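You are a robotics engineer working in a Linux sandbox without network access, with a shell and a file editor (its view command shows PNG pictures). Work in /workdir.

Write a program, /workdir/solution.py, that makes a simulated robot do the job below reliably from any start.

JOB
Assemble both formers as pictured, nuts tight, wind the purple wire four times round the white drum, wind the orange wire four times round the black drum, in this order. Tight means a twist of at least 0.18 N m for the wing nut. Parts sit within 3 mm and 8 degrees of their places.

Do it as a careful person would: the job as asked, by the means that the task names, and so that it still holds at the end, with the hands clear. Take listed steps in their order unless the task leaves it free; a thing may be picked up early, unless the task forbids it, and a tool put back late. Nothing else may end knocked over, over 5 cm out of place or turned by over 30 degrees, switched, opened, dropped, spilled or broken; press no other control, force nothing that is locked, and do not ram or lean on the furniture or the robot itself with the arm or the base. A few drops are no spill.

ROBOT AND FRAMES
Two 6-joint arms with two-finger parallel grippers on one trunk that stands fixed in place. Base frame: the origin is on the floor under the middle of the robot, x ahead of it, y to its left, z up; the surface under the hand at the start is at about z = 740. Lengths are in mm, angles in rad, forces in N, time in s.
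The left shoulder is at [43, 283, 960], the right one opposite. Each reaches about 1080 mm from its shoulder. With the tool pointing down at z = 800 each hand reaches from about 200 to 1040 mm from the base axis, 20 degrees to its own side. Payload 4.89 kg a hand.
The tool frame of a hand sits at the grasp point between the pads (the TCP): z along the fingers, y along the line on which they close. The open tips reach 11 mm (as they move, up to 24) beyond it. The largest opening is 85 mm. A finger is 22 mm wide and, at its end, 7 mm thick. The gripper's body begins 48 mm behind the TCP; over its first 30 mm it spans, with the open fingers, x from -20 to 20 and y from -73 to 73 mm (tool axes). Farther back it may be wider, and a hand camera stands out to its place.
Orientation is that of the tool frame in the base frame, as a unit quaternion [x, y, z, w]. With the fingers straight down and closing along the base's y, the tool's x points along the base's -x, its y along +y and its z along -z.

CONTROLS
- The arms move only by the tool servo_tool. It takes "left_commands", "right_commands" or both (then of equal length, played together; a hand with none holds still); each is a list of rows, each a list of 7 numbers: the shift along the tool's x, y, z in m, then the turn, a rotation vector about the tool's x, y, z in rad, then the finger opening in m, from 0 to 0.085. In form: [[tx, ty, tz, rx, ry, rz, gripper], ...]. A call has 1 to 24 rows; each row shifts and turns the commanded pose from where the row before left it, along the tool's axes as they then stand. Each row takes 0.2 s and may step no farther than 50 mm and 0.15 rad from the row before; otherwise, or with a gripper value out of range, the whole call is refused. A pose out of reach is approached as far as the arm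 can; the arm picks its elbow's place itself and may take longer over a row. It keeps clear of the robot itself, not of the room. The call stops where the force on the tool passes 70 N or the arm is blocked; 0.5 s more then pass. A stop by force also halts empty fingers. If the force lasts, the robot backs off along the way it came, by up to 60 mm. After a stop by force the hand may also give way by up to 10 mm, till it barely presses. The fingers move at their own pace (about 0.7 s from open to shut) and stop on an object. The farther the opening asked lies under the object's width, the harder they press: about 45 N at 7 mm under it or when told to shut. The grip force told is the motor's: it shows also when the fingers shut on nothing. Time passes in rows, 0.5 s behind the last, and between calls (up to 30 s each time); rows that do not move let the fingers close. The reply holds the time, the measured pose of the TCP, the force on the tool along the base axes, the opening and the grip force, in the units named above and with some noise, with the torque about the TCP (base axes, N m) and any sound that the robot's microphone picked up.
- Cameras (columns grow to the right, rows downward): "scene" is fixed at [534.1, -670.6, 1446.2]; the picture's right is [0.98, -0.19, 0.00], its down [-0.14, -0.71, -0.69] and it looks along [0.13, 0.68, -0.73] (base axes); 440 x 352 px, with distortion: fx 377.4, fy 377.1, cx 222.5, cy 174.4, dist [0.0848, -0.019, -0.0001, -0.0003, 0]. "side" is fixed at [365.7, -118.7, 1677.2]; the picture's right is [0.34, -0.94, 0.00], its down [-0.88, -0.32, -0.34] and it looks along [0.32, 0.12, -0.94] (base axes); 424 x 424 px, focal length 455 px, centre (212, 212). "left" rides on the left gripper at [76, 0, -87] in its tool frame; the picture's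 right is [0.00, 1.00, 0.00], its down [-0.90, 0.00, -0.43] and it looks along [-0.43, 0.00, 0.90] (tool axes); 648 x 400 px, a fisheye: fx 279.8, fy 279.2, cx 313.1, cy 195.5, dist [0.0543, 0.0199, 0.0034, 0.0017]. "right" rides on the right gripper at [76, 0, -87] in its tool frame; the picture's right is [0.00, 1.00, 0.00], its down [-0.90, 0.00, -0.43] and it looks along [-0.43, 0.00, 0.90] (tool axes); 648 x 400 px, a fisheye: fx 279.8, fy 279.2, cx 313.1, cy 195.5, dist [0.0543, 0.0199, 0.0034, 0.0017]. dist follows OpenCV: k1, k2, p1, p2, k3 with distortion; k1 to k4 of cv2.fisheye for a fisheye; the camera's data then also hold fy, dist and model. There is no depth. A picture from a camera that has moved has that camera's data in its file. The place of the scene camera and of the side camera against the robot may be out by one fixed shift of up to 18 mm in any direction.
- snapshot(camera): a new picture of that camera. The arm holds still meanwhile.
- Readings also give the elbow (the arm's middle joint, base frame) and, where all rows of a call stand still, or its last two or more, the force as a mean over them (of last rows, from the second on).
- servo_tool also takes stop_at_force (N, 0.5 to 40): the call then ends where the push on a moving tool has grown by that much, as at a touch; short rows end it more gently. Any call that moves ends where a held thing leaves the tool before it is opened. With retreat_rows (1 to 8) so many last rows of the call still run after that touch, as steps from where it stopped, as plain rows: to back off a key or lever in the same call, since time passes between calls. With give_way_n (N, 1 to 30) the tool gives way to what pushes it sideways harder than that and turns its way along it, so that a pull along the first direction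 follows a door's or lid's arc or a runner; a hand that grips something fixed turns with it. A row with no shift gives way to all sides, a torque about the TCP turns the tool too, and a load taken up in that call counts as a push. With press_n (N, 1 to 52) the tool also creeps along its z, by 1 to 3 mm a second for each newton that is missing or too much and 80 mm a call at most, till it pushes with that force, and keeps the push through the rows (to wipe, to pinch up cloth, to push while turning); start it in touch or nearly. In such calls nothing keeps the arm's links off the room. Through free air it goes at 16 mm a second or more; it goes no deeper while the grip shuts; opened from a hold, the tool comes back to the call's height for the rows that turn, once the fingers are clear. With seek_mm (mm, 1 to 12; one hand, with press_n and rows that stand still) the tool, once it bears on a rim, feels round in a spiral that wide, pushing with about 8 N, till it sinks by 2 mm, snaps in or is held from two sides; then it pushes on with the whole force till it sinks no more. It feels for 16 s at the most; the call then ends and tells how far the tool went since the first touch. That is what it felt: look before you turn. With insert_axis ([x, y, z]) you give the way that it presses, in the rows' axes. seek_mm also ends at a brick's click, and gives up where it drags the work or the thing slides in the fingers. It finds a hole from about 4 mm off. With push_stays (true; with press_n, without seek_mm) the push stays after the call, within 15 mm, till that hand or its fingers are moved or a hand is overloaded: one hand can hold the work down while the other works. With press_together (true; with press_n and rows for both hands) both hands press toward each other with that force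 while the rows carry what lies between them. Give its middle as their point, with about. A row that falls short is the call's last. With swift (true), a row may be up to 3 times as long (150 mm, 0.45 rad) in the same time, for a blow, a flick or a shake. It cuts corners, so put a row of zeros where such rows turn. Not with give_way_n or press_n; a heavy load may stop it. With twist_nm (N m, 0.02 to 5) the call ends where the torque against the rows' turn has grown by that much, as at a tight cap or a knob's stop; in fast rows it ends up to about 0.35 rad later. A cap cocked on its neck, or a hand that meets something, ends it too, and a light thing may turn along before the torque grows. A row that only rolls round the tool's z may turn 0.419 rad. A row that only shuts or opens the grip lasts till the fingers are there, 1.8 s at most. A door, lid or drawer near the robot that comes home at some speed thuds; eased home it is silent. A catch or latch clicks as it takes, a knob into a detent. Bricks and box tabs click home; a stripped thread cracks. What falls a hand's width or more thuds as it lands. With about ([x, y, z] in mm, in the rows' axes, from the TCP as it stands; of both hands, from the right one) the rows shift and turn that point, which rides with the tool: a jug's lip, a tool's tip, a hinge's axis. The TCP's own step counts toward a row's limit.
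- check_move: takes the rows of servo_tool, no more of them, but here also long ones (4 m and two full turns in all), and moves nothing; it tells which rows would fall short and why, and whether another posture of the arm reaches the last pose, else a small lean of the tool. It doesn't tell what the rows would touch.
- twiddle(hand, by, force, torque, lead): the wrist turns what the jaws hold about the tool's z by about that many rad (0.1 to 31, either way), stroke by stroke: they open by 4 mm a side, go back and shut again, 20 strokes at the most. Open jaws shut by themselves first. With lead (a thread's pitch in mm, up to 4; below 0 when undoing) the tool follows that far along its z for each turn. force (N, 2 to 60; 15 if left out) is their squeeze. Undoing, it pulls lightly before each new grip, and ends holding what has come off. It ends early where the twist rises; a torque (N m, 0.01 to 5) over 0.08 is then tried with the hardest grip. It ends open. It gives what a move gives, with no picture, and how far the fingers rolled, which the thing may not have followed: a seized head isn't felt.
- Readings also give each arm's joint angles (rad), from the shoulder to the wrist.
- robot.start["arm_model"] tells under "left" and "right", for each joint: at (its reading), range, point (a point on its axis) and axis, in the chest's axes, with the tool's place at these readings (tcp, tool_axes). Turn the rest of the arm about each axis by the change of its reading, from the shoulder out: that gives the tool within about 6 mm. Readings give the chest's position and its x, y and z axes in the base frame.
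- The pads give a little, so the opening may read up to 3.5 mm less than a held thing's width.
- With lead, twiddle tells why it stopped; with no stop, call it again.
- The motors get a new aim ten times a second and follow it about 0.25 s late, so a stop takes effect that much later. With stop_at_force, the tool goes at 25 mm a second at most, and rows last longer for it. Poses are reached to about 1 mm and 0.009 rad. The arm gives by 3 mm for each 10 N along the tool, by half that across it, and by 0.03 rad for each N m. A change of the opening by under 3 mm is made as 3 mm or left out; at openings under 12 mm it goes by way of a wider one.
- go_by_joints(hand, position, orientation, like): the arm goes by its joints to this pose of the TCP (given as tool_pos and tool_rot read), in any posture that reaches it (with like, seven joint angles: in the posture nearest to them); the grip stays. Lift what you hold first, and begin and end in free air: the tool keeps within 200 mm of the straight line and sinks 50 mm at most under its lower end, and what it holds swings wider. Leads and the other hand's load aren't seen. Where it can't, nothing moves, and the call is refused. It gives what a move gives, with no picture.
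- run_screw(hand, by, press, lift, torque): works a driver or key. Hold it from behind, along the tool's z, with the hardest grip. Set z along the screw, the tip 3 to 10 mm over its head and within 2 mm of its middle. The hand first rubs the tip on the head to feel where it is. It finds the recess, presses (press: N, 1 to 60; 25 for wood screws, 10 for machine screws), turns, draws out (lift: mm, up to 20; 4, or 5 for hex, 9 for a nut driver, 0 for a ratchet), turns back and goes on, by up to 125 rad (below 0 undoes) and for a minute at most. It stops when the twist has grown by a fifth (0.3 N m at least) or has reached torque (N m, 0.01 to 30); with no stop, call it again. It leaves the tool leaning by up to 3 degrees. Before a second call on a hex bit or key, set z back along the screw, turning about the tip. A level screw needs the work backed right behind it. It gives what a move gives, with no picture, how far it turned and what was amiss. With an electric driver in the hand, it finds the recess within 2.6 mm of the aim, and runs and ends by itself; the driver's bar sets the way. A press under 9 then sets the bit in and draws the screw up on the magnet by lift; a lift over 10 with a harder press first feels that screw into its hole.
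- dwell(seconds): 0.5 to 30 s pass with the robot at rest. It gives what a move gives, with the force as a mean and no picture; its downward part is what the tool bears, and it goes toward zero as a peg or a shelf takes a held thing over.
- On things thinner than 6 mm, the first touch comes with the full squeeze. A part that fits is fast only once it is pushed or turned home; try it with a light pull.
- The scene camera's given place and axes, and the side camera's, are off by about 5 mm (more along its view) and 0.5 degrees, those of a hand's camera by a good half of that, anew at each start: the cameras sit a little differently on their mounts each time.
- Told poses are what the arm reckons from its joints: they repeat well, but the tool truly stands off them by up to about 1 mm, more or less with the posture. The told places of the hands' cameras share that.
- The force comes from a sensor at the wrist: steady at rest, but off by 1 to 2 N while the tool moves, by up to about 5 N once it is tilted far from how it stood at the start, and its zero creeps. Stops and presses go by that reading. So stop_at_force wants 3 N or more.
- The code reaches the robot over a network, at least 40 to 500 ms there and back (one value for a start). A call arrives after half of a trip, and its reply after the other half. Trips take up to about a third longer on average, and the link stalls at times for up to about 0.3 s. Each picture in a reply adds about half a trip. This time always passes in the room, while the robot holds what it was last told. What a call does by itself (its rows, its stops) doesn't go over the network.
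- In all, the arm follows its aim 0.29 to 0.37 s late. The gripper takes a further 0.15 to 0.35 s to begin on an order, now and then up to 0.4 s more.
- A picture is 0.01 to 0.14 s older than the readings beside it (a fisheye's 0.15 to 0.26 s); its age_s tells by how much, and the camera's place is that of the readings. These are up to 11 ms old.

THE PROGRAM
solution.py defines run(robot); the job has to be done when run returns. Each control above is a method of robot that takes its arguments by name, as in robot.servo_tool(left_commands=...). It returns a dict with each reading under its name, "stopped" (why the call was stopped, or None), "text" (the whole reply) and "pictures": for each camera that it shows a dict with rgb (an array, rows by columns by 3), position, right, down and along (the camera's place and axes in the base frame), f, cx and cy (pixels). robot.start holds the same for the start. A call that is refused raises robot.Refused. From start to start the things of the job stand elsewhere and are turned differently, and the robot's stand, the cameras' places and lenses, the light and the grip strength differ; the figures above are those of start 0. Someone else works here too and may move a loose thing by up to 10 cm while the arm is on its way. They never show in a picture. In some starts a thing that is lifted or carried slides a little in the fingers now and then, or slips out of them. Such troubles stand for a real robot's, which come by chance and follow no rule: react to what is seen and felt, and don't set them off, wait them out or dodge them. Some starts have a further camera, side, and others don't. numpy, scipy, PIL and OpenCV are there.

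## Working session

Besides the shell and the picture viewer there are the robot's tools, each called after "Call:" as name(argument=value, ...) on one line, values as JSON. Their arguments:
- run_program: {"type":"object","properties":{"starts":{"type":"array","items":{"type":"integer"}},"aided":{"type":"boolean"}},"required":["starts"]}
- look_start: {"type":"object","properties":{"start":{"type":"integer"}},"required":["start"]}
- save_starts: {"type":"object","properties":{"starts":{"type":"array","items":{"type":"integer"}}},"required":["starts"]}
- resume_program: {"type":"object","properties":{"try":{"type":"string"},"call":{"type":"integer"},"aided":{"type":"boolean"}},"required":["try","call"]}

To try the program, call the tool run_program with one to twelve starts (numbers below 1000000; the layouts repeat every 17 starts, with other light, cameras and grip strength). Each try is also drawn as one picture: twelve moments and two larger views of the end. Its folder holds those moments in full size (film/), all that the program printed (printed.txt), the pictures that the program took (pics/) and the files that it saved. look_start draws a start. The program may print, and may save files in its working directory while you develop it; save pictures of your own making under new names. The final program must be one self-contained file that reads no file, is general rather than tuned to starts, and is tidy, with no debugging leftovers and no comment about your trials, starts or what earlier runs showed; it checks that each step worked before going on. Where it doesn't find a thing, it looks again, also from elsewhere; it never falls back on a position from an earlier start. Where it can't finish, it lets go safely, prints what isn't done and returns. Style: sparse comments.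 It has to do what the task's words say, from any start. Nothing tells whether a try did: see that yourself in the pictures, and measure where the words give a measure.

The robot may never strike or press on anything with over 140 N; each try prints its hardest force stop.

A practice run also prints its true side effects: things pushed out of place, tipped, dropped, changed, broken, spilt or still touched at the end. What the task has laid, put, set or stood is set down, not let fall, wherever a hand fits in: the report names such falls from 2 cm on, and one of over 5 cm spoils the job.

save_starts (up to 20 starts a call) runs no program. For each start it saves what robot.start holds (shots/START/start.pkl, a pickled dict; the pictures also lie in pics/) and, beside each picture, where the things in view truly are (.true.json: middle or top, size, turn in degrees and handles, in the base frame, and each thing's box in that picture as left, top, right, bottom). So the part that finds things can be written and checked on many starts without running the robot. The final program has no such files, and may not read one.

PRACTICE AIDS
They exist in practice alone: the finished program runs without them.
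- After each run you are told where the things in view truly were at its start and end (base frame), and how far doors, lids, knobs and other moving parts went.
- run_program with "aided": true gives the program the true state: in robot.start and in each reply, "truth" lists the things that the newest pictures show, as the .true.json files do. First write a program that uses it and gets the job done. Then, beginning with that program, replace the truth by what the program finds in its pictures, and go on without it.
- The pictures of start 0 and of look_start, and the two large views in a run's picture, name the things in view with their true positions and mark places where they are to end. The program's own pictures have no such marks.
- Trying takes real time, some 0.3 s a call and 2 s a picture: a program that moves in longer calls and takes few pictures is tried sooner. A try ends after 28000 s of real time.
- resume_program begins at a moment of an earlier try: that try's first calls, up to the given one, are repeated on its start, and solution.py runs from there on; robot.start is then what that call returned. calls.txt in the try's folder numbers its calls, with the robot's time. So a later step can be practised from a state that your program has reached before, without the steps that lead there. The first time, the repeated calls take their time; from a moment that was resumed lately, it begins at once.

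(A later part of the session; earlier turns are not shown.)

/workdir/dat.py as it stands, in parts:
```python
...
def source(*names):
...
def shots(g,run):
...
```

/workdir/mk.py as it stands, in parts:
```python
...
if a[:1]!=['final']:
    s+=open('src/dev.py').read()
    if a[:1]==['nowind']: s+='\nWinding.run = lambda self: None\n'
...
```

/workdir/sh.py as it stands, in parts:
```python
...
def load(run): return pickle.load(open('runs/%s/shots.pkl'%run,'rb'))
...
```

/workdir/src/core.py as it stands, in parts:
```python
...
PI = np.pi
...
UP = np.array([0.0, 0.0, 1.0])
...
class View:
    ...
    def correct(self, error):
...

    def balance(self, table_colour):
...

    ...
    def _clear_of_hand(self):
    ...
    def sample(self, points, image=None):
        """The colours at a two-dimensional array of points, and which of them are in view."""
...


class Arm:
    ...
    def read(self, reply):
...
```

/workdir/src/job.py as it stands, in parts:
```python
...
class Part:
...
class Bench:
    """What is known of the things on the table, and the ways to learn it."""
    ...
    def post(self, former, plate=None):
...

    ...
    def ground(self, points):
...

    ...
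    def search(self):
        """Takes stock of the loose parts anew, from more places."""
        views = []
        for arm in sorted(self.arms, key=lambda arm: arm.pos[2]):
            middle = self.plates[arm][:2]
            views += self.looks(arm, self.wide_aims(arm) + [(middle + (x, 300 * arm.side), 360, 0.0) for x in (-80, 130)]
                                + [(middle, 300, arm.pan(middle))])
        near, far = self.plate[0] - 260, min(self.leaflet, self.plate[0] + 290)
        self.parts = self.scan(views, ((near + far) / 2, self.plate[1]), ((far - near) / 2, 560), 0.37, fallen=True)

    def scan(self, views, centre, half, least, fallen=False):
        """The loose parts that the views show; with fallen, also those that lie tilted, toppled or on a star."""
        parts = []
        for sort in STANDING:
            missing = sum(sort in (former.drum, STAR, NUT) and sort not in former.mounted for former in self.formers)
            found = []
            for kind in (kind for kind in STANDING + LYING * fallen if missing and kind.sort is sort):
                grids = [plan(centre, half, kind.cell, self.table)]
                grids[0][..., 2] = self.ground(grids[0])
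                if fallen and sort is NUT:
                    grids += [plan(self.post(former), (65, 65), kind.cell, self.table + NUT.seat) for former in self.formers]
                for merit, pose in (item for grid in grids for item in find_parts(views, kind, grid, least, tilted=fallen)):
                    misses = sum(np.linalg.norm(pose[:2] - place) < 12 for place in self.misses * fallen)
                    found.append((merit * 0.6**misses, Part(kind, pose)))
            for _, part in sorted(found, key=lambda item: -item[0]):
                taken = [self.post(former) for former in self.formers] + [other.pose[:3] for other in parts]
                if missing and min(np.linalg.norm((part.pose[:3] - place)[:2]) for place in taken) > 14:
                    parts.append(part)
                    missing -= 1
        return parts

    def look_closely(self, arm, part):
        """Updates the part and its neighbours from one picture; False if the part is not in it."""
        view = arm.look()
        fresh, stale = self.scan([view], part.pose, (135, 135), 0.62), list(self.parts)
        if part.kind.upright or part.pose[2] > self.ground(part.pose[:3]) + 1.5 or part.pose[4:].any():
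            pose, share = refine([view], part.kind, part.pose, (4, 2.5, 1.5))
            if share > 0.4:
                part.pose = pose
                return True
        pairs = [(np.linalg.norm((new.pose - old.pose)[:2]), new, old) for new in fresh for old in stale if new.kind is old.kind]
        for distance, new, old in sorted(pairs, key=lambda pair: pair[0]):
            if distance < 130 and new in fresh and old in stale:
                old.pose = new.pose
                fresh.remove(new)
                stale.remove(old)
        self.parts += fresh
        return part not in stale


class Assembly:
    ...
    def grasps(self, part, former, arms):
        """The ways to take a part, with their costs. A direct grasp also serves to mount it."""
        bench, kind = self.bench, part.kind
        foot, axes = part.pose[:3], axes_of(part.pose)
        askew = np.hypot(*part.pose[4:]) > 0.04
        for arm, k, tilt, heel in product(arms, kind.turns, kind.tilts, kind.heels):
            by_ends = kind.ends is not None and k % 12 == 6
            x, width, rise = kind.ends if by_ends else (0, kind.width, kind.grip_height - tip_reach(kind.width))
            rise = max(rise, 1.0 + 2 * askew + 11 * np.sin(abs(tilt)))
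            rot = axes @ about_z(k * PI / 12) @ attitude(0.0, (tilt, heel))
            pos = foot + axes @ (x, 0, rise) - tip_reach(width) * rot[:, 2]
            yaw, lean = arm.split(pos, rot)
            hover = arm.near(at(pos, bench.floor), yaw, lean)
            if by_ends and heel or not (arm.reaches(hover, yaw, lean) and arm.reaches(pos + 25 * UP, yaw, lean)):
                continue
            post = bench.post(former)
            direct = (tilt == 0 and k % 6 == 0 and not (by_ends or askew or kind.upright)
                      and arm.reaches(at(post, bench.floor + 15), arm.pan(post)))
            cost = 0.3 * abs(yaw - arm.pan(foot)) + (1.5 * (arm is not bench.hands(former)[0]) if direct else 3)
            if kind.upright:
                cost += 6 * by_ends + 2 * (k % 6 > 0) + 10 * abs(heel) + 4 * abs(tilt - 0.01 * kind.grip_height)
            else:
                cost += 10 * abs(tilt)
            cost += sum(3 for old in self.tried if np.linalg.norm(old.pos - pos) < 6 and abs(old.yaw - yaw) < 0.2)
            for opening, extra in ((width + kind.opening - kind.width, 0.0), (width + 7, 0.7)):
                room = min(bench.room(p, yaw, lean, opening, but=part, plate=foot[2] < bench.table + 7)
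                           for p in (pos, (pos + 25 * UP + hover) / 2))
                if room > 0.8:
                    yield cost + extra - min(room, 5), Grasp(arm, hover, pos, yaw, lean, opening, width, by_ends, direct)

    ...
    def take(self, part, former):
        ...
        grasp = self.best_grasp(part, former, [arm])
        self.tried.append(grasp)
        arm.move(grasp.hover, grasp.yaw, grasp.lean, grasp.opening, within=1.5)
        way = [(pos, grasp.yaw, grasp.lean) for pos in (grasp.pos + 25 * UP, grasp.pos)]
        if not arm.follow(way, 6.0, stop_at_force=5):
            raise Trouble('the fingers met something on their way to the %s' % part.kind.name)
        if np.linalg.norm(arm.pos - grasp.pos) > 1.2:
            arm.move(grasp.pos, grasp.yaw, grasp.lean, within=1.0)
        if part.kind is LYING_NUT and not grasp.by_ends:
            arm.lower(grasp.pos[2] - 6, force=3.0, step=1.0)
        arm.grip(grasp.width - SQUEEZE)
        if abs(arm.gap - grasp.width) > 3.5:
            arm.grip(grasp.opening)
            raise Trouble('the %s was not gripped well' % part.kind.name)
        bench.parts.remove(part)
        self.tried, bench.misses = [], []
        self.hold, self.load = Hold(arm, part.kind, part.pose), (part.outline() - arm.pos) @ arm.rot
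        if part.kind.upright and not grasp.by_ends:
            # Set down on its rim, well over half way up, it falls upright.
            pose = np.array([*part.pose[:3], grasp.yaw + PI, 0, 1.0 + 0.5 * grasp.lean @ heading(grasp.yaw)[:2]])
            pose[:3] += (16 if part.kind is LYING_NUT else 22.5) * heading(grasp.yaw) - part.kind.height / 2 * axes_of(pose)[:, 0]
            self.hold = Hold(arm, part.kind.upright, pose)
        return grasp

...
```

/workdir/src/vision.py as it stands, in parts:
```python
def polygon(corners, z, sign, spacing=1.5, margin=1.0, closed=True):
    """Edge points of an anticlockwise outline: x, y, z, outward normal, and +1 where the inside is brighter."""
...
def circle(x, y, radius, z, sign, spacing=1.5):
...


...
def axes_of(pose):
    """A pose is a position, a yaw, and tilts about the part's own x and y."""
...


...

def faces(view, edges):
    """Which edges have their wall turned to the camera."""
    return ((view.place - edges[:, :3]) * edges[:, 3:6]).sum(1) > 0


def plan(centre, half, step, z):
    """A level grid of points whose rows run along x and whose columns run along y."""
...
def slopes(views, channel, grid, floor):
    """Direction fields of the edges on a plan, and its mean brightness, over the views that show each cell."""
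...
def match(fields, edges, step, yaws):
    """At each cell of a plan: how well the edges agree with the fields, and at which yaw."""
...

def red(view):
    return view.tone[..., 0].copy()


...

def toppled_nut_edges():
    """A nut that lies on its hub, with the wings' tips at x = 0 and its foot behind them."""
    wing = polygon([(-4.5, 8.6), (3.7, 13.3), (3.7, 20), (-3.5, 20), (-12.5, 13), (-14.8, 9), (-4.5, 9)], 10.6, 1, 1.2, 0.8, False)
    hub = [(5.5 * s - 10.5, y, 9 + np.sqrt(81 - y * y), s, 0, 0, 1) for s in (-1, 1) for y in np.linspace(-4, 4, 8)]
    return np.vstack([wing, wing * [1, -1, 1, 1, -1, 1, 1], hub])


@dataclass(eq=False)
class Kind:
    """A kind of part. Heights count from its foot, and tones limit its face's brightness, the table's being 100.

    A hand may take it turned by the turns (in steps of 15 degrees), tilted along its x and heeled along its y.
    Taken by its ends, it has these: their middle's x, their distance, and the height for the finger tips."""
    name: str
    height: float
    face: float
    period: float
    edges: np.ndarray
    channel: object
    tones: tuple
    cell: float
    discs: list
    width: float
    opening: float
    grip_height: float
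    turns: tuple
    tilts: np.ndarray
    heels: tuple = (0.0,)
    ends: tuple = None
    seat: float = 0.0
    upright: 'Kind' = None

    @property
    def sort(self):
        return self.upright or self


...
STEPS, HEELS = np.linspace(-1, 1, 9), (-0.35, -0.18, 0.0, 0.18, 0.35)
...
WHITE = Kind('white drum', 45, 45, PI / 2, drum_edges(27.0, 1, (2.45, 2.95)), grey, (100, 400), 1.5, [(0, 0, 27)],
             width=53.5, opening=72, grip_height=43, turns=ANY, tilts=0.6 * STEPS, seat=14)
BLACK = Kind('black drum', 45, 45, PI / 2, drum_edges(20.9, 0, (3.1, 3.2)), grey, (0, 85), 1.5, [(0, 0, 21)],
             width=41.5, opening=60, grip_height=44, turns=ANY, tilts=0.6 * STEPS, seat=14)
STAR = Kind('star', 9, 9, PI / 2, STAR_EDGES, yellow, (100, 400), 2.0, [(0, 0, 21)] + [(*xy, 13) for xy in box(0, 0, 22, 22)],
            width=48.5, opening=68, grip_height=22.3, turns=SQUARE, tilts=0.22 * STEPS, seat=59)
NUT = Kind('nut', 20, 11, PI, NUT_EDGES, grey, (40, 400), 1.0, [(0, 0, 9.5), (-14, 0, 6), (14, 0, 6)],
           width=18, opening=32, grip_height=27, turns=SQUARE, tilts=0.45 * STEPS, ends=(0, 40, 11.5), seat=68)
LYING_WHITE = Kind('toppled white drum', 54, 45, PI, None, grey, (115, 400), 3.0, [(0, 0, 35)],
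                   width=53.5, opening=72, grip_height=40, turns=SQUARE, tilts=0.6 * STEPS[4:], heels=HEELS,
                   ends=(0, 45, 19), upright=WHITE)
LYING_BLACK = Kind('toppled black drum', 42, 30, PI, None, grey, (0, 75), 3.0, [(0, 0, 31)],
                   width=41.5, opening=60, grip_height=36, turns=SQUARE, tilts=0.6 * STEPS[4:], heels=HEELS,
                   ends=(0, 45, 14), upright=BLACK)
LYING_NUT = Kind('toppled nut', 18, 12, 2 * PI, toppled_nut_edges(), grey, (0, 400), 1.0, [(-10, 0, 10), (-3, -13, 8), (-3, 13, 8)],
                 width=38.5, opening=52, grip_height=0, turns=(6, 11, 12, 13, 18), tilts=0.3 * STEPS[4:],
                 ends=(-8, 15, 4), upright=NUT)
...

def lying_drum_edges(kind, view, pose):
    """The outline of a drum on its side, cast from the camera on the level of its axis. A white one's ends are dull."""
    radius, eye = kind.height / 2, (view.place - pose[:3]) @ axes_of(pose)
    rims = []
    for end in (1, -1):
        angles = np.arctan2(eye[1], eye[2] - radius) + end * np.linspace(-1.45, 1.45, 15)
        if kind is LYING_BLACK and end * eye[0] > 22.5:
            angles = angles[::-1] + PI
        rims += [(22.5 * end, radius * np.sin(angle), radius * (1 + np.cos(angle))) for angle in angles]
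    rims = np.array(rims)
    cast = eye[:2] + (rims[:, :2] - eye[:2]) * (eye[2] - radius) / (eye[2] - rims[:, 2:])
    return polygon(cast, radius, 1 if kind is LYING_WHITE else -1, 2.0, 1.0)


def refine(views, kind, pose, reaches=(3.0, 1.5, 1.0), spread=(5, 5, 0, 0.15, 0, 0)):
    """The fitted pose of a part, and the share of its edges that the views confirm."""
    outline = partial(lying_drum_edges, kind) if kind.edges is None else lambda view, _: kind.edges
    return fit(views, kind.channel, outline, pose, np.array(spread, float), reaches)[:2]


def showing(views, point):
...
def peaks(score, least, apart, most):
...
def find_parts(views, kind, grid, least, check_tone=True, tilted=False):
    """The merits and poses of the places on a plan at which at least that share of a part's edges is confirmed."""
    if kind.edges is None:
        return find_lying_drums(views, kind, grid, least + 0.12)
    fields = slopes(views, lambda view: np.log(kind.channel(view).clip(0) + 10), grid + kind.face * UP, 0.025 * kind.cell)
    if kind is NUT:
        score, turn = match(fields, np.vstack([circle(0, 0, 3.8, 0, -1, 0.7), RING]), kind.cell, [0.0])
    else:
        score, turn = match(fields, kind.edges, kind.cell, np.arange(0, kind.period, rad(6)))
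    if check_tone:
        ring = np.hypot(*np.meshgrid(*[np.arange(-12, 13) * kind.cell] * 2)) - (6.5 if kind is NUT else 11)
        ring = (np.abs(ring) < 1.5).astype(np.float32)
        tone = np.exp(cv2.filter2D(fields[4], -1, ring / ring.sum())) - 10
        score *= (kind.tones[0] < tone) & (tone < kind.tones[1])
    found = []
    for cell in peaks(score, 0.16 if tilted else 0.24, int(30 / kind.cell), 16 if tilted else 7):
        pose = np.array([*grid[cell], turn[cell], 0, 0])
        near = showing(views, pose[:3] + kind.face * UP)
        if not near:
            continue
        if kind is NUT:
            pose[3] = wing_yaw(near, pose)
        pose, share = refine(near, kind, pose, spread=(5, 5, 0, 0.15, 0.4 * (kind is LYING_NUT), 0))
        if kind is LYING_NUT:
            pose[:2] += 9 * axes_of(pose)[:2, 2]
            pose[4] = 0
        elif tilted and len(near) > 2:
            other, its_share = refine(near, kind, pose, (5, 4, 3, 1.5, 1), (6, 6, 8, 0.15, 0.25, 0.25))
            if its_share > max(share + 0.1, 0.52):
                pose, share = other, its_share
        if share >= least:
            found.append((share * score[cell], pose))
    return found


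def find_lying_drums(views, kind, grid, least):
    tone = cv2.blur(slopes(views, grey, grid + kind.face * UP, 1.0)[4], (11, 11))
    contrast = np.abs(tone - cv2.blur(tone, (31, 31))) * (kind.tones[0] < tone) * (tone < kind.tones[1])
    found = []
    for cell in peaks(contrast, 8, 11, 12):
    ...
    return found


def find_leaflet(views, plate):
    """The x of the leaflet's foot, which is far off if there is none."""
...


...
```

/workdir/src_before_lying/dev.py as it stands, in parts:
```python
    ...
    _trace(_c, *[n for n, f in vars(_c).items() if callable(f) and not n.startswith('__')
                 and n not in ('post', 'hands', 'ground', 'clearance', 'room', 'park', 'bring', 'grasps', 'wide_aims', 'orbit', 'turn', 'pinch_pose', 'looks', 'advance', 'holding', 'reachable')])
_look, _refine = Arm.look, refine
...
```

```bash
cd /workdir && python - <<'E'
def rep(a,b):
    global s
    assert s.count(a)==1,a
    s=s.replace(a,b)
s=open('src/vision.py').read()
a=s.index("def toppled_nut_edges"); b=s.index("@dataclass(eq=False)\nclass Kind:")
s=s[:a]+'''def lying_drum_edges(radius, sign, view, pose):
    """The outline of a drum on its side, cast from the camera on the level of its axis. A white one's ends are dull."""
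    eye, rims = (view.place - pose[:3]) @ axes_of(pose), []
    for end in (1, -1):
        angles = np.arctan2(eye[1], eye[2] - radius) + end * np.linspace(-1.45, 1.45, 15)
        if sign < 0 and end * eye[0] > 22.5:
            angles = angles[::-1] + PI
        rims += [(22.5 * end, radius * np.sin(angle), radius * (1 + np.cos(angle))) for angle in angles]
    return polygon(cast(np.array(rims), eye, radius), radius, sign, 2.0, 1.0)


def nut_pieces(pitch, roll):
    """The corners of the hub and the wings of a nut that has fallen towards +x, with the wings' tips at x = 0."""
    profile = ((8.6, -4.5), (13.3, 3.7), (20, 3.7), (20, -3.5), (13, -12.5), (9, -14.8))
    wing = np.array([(x, y, z) for y, z in profile for x in (-1.65, 1.65)])
    hub = np.vstack([circle(0, 0, 9, z, 0, 2.4)[:, :3] for z in (-16, -5)])
    pieces = [Rotation.from_euler('zy', [roll, pitch]).apply(piece) for piece in (hub, wing, wing * [1, -1, 1])]
    return [piece - np.vstack(pieces)[:, 2].min() * UP for piece in pieces]


def lying_nut_edges(pieces, view, pose):
    eye, outlines = (view.place - pose[:3]) @ axes_of(pose), []
    for piece in pieces:
        hull = cv2.convexHull(cast(piece, eye, 8.0).astype(np.float32))[:, 0]
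        sides = hull - np.roll(hull, 1, 0)
        ends = np.cumsum(np.linalg.norm(sides, axis=1))
        s = np.arange(0.5, ends[-1], 1.2)
        i = np.searchsorted(ends, s)
        way = sides[i] / np.linalg.norm(sides[i], axis=1, keepdims=True)
        edges = np.column_stack([hull[i] - (ends[i] - s)[:, None] * way, 0 * s + 8, way[:, 1], -way[:, 0], 0 * s, 0 * s])
        if outlines:
            edges = edges[((edges[:, None, :2] - outlines[0][:, :2]) * outlines[0][:, 3:5]).sum(2).max(1) > 0.8]
        outlines.append(edges)
    return np.vstack(outlines)


'''+s[b:]
a=s.index("def lying_drum_edges(kind"); b=s.index("def refine(")
s=s[:a]+s[b:]
rep('''def faces(view, edges):''','''def cast(points, eye, level):
    return eye[:2] + (points[:, :2] - eye[:2]) * (eye[2] - level) / (eye[2] - points[:, 2:])


def faces(view, edges):''')
rep("    edges: np.ndarray\n","    edges: object\n")
rep("54, 45, PI, None, grey","54, 45, PI, partial(lying_drum_edges, 27, 1), grey")
rep("42, 30, PI, None, grey","42, 30, PI, partial(lying_drum_edges, 21, -1), grey")
a=s.index("LYING_NUT = Kind("); b=s.index("def refine(")
s=s[:a]+'''LYING_NUTS = tuple(Kind('toppled nut', 18, 8, 2 * PI, partial(lying_nut_edges, nut_pieces(pitch, roll)), grey, (0, 400), 2.0,
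                        [(-10, 0, 10), (-3, -13, 8), (-3, 13, 8)], width=38.5, opening=52, grip_height=0,
                        turns=(6, 11, 12, 13, 18), tilts=0.3 * STEPS[4:], ends=(-8, 15, 4), upright=NUT)
                   for pitch, roll in ((PI / 2, 0.38), (PI / 2, -0.38), (2.25, 0)))
STANDING, LYING = (WHITE, BLACK, STAR, NUT), (LYING_WHITE, LYING_BLACK, *LYING_NUTS)


'''+s[b:]
rep("outline = partial(lying_drum_edges, kind) if kind.edges is None else lambda view, _: kind.edges","outline = kind.edges if kind.upright else lambda view, _: kind.edges")
rep('''    if kind.edges is None:
        return find_lying_drums(views, kind, grid, least + 0.08)
'''.replace('0.08','0.12'),'''    if kind.upright:
        return (find_lying_nuts if kind.upright is NUT else find_lying_drums)(views, kind, grid)
''')
rep('''        pose, share = refine(near, kind, pose, spread=(5, 5, 0, 0.15, 0.4 * (kind is LYING_NUT), 0))
        if kind is LYING_NUT:
            pose[:2] += 9 * axes_of(pose)[:2, 2]
            pose[4] = 0
        elif tilted and len(near) > 2:
''','''        pose, share = refine(near, kind, pose)
        if tilted and len(near) > 2:
''')
rep("16 if tilted else 7","10 if tilted else 7")
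rep("slopes(views, lambda view: np.log(kind.channel(view).clip(0) + 10), grid","slopes(views, partial(shade, channel=kind.channel), grid")
rep('''def red(view):''','''def shade(view, channel=grey):
    return np.log(channel(view).clip(0) + 10)


def red(view):''')
a=s.index("def find_lying_drums"); b=s.index("def find_leaflet")
s=s[:a]+'''def find_lying_drums(views, kind, grid):
    tone = cv2.blur(slopes(views, grey, grid + kind.face * UP, 1.0)[4], (11, 11))
    contrast = np.abs(tone - cv2.blur(tone, (31, 31))) * (kind.tones[0] < tone) * (tone < kind.tones[1])
    found = []
    for cell in peaks(contrast, 8, 11, 10):
        near = showing(views, grid[cell] + kind.face * UP)
        for yaw in np.arange(6) * PI / 6 if near else ():
            pose, share = refine(near, kind, np.array([*grid[cell], yaw, 0, 0]), (10, 6, 3, 2), (15, 15, 5, 0.5, 0, 0.15))
            if share > 0.5:
                found.append((0.6 * share, pose))
    return found


def corners(views, grid):
    """How much most views show, round each cell of a plan, of edges that run in more than one direction."""
    maps = []
    for view in views:
        values, seen = view.sample(grid, shade(view))
        u, v = np.gradient(cv2.GaussianBlur(values, (0, 0), 0.8))
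        a, b, c = (cv2.GaussianBlur(p * q / (np.hypot(u, v) + 0.06)**2, (0, 0), 4) for p, q in ((u, u), (v, v), (u, v)))
        maps.append(np.ma.array(a + b - np.hypot(a - b, 2 * c), mask=ndimage.maximum_filter(~seen, 13)))
    return np.ma.median(np.ma.stack(maps), 0).filled(0)


def find_lying_nuts(views, kind, grid):
    found = []
    for cell in peaks(corners(views, grid + kind.face * UP), 0.15, 15, 14):
        centre = grid[cell] + kind.face * UP
        near = sorted(showing(views, centre), key=lambda view: np.linalg.norm(view.place - centre))[:6]
        patch = plan(centre, (42, 42), 1.0, centre[2])
        fields, options = [slopes([view], shade, patch, 0.012) for view in near], []
        for yaw in np.arange(24) * PI / 12 if near else ():
            pose = np.array([*grid[cell], yaw, 0, 0])
            score = np.mean([match(field, kind.edges(view, pose), 1.0, [yaw])[0] for view, field in zip(near, fields)], 0)
            score = score[24:-24, 24:-24]
            pose[:2] = patch[24:, 24:][np.unravel_index(score.argmax(), score.shape)][:2]
            options.append((score.max(), pose))
        for score, pose in sorted(options, key=lambda option: -option[0])[:2]:
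            pose, share = refine(near, kind, pose, (2, 1.5, 1), (3, 3, 2, 0.15, 0, 0))
            if share > 0.56:
                found.append((share * score, pose))
    return found


'''+s[b:]
open('src/vision.py','w').write(s)

s=open('src/job.py').read()
rep("560), 0.37, fallen=True)","560), 0.42, fallen=True)")
a=s.index("        parts = []\n        for sort in STANDING:"); b=s.index("    def look_closely")
s=s[:a]+'''        parts = []
        for sort in STANDING:
            missing = sum(sort in (former.drum, STAR, NUT) and sort not in former.mounted for former in self.formers)
            found = []
            for kind in STANDING + LYING * fallen:
                if kind.sort is sort and len(self.apart([item for item in found if item[0] > 0.3], parts)) < missing:
                    grids = [plan(centre, half, kind.cell, self.table)]
                    grids[0][..., 2] = self.ground(grids[0])
                    if fallen and sort is NUT:
                        grids += [plan(self.post(former), (65, 65), kind.cell, self.table + NUT.seat)
                                  for former in self.formers if former.mounted[-1:] == [STAR]]
                    for merit, pose in (item for grid in grids for item in find_parts(views, kind, grid, least, tilted=fallen)):
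                        misses = sum(np.linalg.norm(pose[:2] - place) < 12 for place in self.misses * fallen)
                        found.append((merit * 0.7**misses, Part(kind, pose)))
            parts += self.apart(found, parts)[:missing]
        return parts

    def apart(self, found, others):
        """Of parts with their merits, the best first, those that share their place with no post and no other part."""
        parts = []
        for _, part in sorted(found, key=lambda item: -item[0]):
            places = [self.post(former) for former in self.formers] + [other.pose[:3] for other in others + parts]
            if min(np.linalg.norm((part.pose[:3] - place)[:2]) for place in places) > 15:
                parts.append(part)
        return parts

'''+s[b:]
rep("        if part.kind is LYING_NUT and not grasp.by_ends:","        if part.kind.upright is NUT and not grasp.by_ends:")
rep("(16 if part.kind is LYING_NUT else 22.5)","(16 if part.kind.upright is NUT else 22.5)")
open('src/job.py','w').write(s)
s=open('src/dev.py').read()
rep("'holding', 'reachable')","'holding', 'apart')")
open('src/dev.py','w').write(s)
E
cat > t27.py <<'E'
"""replays the scans of recorded searches"""
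from dat import *
import itertools,time,sys
np.set_printoptions(precision=2,suppress=True,linewidth=200)
g=source('core','vision','job'); globals().update({k:v for k,v in g.items() if not k.startswith('__')})
robot=types.SimpleNamespace(start=pickle.load(open('shots/0/start.pkl','rb')))
K={'white drum':WHITE,'black drum':BLACK,'keeper star':STAR,'wing nut':NUT}
for run in sys.argv[1:]:
    V=shots(g,run); seen=[]
    for I in [[i for i,_ in x] for k,x in itertools.groupby(enumerate(V),key=lambda v:'search' in v[1].tag) if k]:
        S=[V[i] for i in I[:10]]; T=list({tuple(t['centre']):t for v in S for t in v.truth if t['name'] in K}.values())
        odd=sorted(tuple(t['centre']) for t in T if t.get('tilt',0)>3 and t['tilt']<177)
        if odd in seen or not odd: continue
        seen.append(odd)
        b=Bench(robot); p,q=S[0].post; pl=np.array([*(p+q)/2,np.arctan2(*(p-q)[1::-1])-PI/2,0,0]); b.plates={a:pl for a in b.arms}; b.table=pl[2]; b.leaflet=pl[0]+225
        loose=[]
        for t in T:
            f=[f for f in b.formers if np.linalg.norm(b.post(f)[:2]-t['centre'][:2])<4]
            f[0].mounted.append(K[t['name']]) if f else loose.append(t)
        for f in b.formers: f.mounted.sort(key=lambda k:k.seat)
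        t0=time.time(); near,far=pl[0]-260,b.leaflet
        P=b.scan(S,((near+far)/2,pl[1]),((far-near)/2,560),0.42,fallen=True)
        print(run,I[0],'%.0fs'%(time.time()-t0),'found %d of %d'%(len(P),len(loose)))
        for t in loose:
            m=[x for x in P if x.kind.sort is K[t['name']] and np.linalg.norm(x.pose[:2]-t['centre'][:2])<12]
            if not m or 3<t['tilt']<177: print('    ',t['name'],t['centre'],t['yaw'],t['tilt'],'->',m and (m[0].kind.name,m[0].pose))
E
(python t27.py 037_start31 037_start29 035_start18 035_start20 035_start24 036_start20 > /tmp/a.txt 2>&1 &  python t27.py 037_start23 035_start27 036_start27 034_start27 036_start24 > /tmp/b.txt 2>&1; wait); cat /tmp/a.txt /tmp/b.txt
```

```text
Still running in the background as job /tmp/bash_jobs.1000/a5e080465446 (pid 7210).
```

```bash
cat /tmp/a.txt /tmp/b.txt; ps aux | grep t27 | head
```

```text
agent     7244  0.0  0.0   4320  2672 ?        S    02:04   0:00 grep t27
```

```bash
cd /workdir && kill -- -$(cat /tmp/bash_jobs.1000/a5e080465446/pid); sleep 1; cat >> dat.py <<'E'

def raw(run): return pickle.load(open('runs/%s/shots.pkl'%run,'rb'))
def view(g,D,i):
    d=D[i]; last=[w for w in D if w['arm']==d['arm']][-1]
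    v=g['View'].__new__(g['View']); v.__dict__.update(d); v.rgb=v.rgb.astype(np.float32)
    v.correct(last['error']); v.clear=v._clear_of_hand(); v.balance(last['table_colour']); v.post=last['post']; return v
E
sed -i "s/V=shots(g,run); seen=\[\]/V=raw(run); seen=[]/; s/'search' in v\[1\].tag/'search' in v[1]['tag']/; s/S=\[V\[i\] for i in I\[:10\]\]/S=[view(g,V,i) for i in I[:10]]/" t27.py
export OMP_NUM_THREADS=1 OPENBLAS_NUM_THREADS=1; timeout 400 python -u t27.py 037_start31 037_start29 2>&1 | tail -30
```

```text
037_start31 17 46s found 6 of 6
     white drum [939.0, -146.0, 767.0] 90.0 90 -> ('toppled white drum', array([ 939.13, -146.36,  739.94,   -0.01,    0.  ,   -0.01]))
037_start31 28 44s found 6 of 6
     white drum [727.0, -108.0, 771.0] 50.0 79 -> ('toppled white drum', array([ 728.66, -110.63,  743.65,    2.22,    0.  ,    0.16]))
037_start29 28 39s found 6 of 6
     white drum [955.0, -42.0, 767.0] -90.0 90 -> ('toppled white drum', array([956.21, -42.05, 740.86,   0.  ,   0.  ,  -0.01]))
037_start29 69 16s found 4 of 4
     keeper star [855.0, 105.0, 752.0] 177.0 10 -> ('star', array([855.58, 104.23, 747.5 ,  -0.04,  -0.17,   0.08]))
037_start29 121 55s found 1 of 1
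     wing nut [644.0, -79.0, 748.0] 8.0 90 -> ('toppled nut', array([644.64, -85.36, 740.11,   4.77,   0.  ,   0.  ]))
```

```bash
cd /workdir && ls && wc -l src/*.py && cat src/core.py
```

```text
__pycache__
cal.pkl
crop.py
dat.py
geo.py
layouts.pkl
lg.sh
lib0.py
mk.py
mos.py
n1.py
n2.py
pics
runs
sh.py
shots
slip.py
solution.py
src
src_before_lying
start0
t1.py
t10.py
t11.py
t12.py
t13.py
t14.py
t15.py
t16.py
t17.py
t18.py
t19.py
t2.py
t20.py
t21.py
t22.py
t23.py
t24.py
t25.py
t26.py
t27.py
t3.py
t4.py
t5.py
t6.py
t7.py
t8.py
t9.py
v
x0.py
x1.py
x2.py
z.py
zt.py
  250 src/core.py
  146 src/dev.py
  749 src/job.py
  435 src/vision.py
 1580 total
"""Assembles two coil formers and winds a wire four times round each drum."""
from dataclasses import dataclass
from functools import partial
from itertools import product

import cv2
import numpy as np
from scipy import ndimage
from scipy.optimize import least_squares
from scipy.sparse.csgraph import dijkstra
from scipy.spatial import cKDTree
from scipy.spatial.transform import Rotation

PI = np.pi
rad = np.radians
UP = np.array([0.0, 0.0, 1.0])

# Heights above the table, in mm.
PLATE_TOP, FLANGE_TOP, SHOULDER, STUD_TOP = 8.0, 14.0, 68.0, 82.0
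NUT_START, TRAVEL = 75.0, 150.0

PITCH = 1.25  # mm, of the studs
TIGHT = 0.4  # N m
SQUEEZE = 6.0  # mm by which the fingers are told to close under a part's width
LAST_TURN = 4.36  # turns of the hand that leave four on the drum


class Trouble(Exception):
    """A step that did not work."""


def wrap(angle, period=2 * PI):
    return (angle + period / 2) % period - period / 2


def heading(angle):
    return np.array([np.cos(angle), np.sin(angle), 0.0])


def about_z(angle):
    return Rotation.from_rotvec([0, 0, angle]).as_matrix()


def at(xy, z):
    return np.array([xy[0], xy[1], z], float)


def attitude(yaw, lean=(0.0, 0.0)):
    """Tool axes with the fingers down; lean is the way they point, as long as their angle."""
    tip = Rotation.from_rotvec([lean[1], -lean[0], 0]).as_matrix()
    return tip @ about_z(yaw) @ np.diag([-1.0, 1.0, -1.0])


def tip_reach(gap):
    return np.interp(gap, [0, 14, 20, 40, 60, 85], [23.9, 24.4, 24.2, 22.5, 18.9, 10.9])


class View:
    """A picture of a hand camera, with the camera's place corrected by the arm's calibration."""

    def __init__(self, picture, arm):
        self.rgb = picture['rgb'].astype(np.float32)
        self.focal = np.array([picture['f'], picture.get('fy', picture['f'])])
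        self.centre = np.array([picture['cx'], picture['cy']])
        self.k = picture['dist']
        self.told_place = np.array(picture['position'], float)
        u, _, v = np.linalg.svd(np.array([picture[a] for a in ('right', 'down', 'along')], float).T)
        self.told_axes = u @ v
        self.tcp, self.tool, self.gap = arm.pos.copy(), arm.rot.copy(), arm.gap
        self.correct(arm.camera_error)
        self.clear = self._clear_of_hand()
        self.balance(arm.table_colour)

    def correct(self, error):
        self.place = self.told_place + self.told_axes @ error[:3]
        self.axes = self.told_axes @ Rotation.from_rotvec(error[3:]).as_matrix()

    def balance(self, table_colour):
        self.tone = self.rgb * (100 / table_colour).astype(np.float32)

    def _distort(self, t):
        return t * (1 + t**2 * (self.k[0] + t**2 * (self.k[1] + t**2 * (self.k[2] + t**2 * self.k[3]))))

    def project(self, points):
        q = (points - self.place) @ self.axes
        r = np.hypot(q[..., 0], q[..., 1]) + 1e-9
        scale = self._distort(np.arctan2(r, q[..., 2])) / r
        return self.centre + self.focal * q[..., :2] * scale[..., None]

    def _clear_of_hand(self):
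        rows, cols = np.indices(self.rgb.shape[:2])
        r = np.hypot((cols - self.centre[0]) / self.focal[0], (rows - self.centre[1]) / self.focal[1])
        clear = (r < 1.1).astype(np.uint8)
        g, tip = self.gap / 2, tip_reach(self.gap)
        pad = [(g, tip), (g + 8, tip), (g + 15, tip - 18), (g + 15, tip - 39), (g, tip - 39)]
        inner = [(g + 4, tip - 39), (g + 16, tip - 39), (26, -75), (8, -75)]
        outer = [(g + 10, tip - 38), (g + 30, tip - 42), (68, -72), (30, -72)]
        palm = [(0, -55), (30, -55), (30, -75), (0, -75)]
        for side in (-1, 1):
            for outline, half in ((pad, 12), (inner, 20), (outer, 15), (palm, 21)):
                corners = np.array([(x, side * y, z) for y, z in outline for x in (-half, half)], float)
                pixels = self.project(self.tcp + corners @ self.tool.T)
                cv2.fillConvexPoly(clear, cv2.convexHull(pixels.round().astype(np.int32)), 0)
        return cv2.erode(clear, np.ones((5, 5), np.uint8), borderValue=0)

    def sample(self, points, image=None):
        """The colours at a two-dimensional array of points, and which of them are in view."""
        pixels = self.project(points).astype(np.float32)
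        values = cv2.remap(self.rgb if image is None else image, pixels, None, cv2.INTER_CUBIC)
        return values, cv2.remap(self.clear, pixels, None, cv2.INTER_NEAREST) > 0


class Arm:
    CAMERA = np.array([76.0, 0.0, -87.0])

    def __init__(self, robot, name):
        self.robot, self.name = robot, name
        self.side = 1.0 if name == 'left' else -1.0
        self.base = np.array([60.0, 420.0 * self.side, 960.0])
        self.camera_error, self.table_colour = np.zeros(6), np.full(3, 125.0)
        self.read(robot.start)
        self.opening = min(self.gap, 85.0)

    def read(self, reply):
        self.reply = reply
        self.pos = np.array(reply[self.name + '_tool_pos'], float)
        self.rot = Rotation.from_quat(reply[self.name + '_tool_rot']).as_matrix()
        self.gap = reply[self.name + '_finger_gap']
        self.force = np.array(reply[self.name + '_force'], float)
        self.twist = reply[self.name + '_ft_torque'][2]
        self.stopped = reply.get('stopped') or ''
        self.yaw, self.lean = self.split(self.pos, self.rot)

    def split(self, pos, rot):
        """The yaw, within half a turn of the arm's plane, and the lean of a tool pose."""
        z = rot[:, 2]
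        lean = z[:2] * np.arccos(min(1.0, -z[2])) / max(np.hypot(z[0], z[1]), 1e-9)
        upright = attitude(0.0, lean).T @ rot
        pan = self.posture(pos, rot)[1]
        return pan + wrap(-np.arctan2(upright[1, 0], upright[0, 0]) - pan), lean

    def posture(self, pos, rot):
        """Where the wrist is against the shoulder (out, up), the direction of the arm's plane, and its last joint's angle."""
        wrist = pos - 242 * rot[:, 2] - self.base
        pan = np.arctan2(wrist[1], wrist[0]) + self.side * np.arcsin(min(1.0, 134 / np.hypot(*wrist[:2])))
        link = np.cross(rot[:, 2], heading(pan + PI / 2))
        link /= np.linalg.norm(link)
        joint = wrist - 100 * link
        return (joint @ heading(pan), joint[2]), pan, np.arctan2(-link @ rot[:, 1], -link @ rot[:, 0])

    def reaches(self, pos, yaw, lean=(0.0, 0.0)):
        (out, up), pan, roll = self.posture(pos, attitude(yaw, lean))
        return 200 < np.hypot(out, up) < 807 and up > -105 and abs(roll) < 2.9 and abs(yaw - pan) < PI

    def near(self, pos, yaw, lean):
        """The point, drawn towards the shoulder by up to 30 mm if it is out of reach."""
        points = [pos - at(back * self.outward(pos), 0) for back in (0, 10, 20, 30)]
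        return next((point for point in points if self.reaches(point, yaw, lean)), points[-1])

    def outward(self, point):
        d = point[:2] - self.base[:2]
        return d / np.linalg.norm(d)

    def pan(self, point):
        return self.posture(at(point, 900), attitude(0.0))[1]

    def play(self, rows, **options):
        for i in range(0, len(rows), 24):
            self.read(self.robot.servo_tool(**{self.name + '_commands': rows[i:i + 24]}, **options))
            if 'left the tool' in self.stopped:
                raise Trouble('what the %s hand held slipped out' % self.name)
            if 'out of reach' in self.reply['text']:
                raise Trouble('the %s hand could not reach its aim' % self.name)
            if self.stopped:
                return False
        return True

    def rows_through(self, poses, step):
        """Rows through poses (position, yaw, lean), the first being where the tool is."""
        rows = []
        for (p0, yaw0, lean0), (p1, yaw1, lean1) in zip(poses, poses[1:]):
            turn = np.hypot(yaw1 - yaw0, np.linalg.norm(lean1 - lean0))
            n = int(max(1, np.ceil(np.linalg.norm(p1 - p0) / step), np.ceil(turn / 0.135)))
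            axes = [attitude(yaw0 + (yaw1 - yaw0) * f, lean0 + (lean1 - lean0) * f) for f in np.linspace(0, 1, n + 1)]
            for a, b in zip(axes, axes[1:]):
                shift = a.T @ (p1 - p0) / n / 1000
                rows.append([*shift, *Rotation.from_matrix(a.T @ b).as_rotvec(), self.opening / 1000])
        return rows

    def follow(self, poses, step=42.0, **options):
        """Goes through poses from the measured one; False if the force stopped it on the way."""
        poses = [(self.pos, self.yaw, self.lean)] + [(np.array(p, float), y, np.array(l, float)) for p, y, l in poses]
        return self.play(self.rows_through(poses, step), **options)

    def move(self, pos, yaw=None, lean=None, opening=None, step=42.0, within=3.0):
        goal = (pos, self.yaw if yaw is None else yaw, self.lean if lean is None else lean)
        if opening is not None:
            self.opening = opening
        for _ in range(3):
            if not self.follow([goal], step):
                raise Trouble('the %s hand was stopped: %s' % (self.name, self.stopped))
            askew = np.hypot(self.yaw - goal[1], np.linalg.norm(self.lean - goal[2]))
            if np.linalg.norm(self.pos - pos) < within and askew < 0.008 + 0.006 * within:
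                break

    def rise(self, floor):
        if self.pos[2] < floor - 5:
            top = self.near(at(self.pos, floor), self.yaw, self.lean)
            knee = at(self.pos, min(self.pos[2] + 25, floor - 2))
            self.follow([(pos, self.yaw, self.lean) for pos in (knee, top)], 25.0)

    def travel(self, pos, yaw, lean, floor, opening=None):
        """Goes to a pose by a way that stays above floor."""
        self.rise(floor)
        if pos[2] < floor - 5:
            self.move(self.near(at(pos, floor), yaw, lean), yaw, lean, opening, within=8.0)
        self.move(pos, yaw, lean, opening)

    def lower(self, z, force=5.0, step=5.0):
        """Goes straight down to z; False if it touched something first."""
        return self.follow([(at(self.pos, z), self.yaw, self.lean)], step, stop_at_force=force)

    def still(self, rows=2):
        return [[0, 0, 0, 0, 0, 0, self.opening / 1000]] * rows

    def roll(self, angle, pace):
        """Rows that turn the tool about its z, clockwise as seen from above."""
        n = int(abs(angle) / pace) + 1
        return [[0, 0, 0, 0, 0, angle / n, self.opening / 1000]] * n

    def grip(self, opening):
        self.opening = opening
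        self.play(self.still(1))

    def rest(self):
        self.read(self.robot.dwell(seconds=0.5))

    def look(self):
        self.rest()
        return View(self.robot.snapshot(camera=self.name)['pictures'][self.name], self)

    def viewpoint(self, target, distance, yaw=0.0, lean=None):
        """A pose in reach that shows target from that distance, clear of the fingers in the picture."""
        offset = self.CAMERA + distance * np.array([-np.sin(0.2), 0, np.cos(0.2)])
        for extra in rad(np.arange(0, 50, 7)):
            tilt = extra * self.outward(target) + (0 if lean is None else np.asarray(lean))
            pos = target - attitude(yaw, tilt) @ offset
            if self.reaches(pos, yaw, tilt):
                return pos, yaw, tilt
        return None
```

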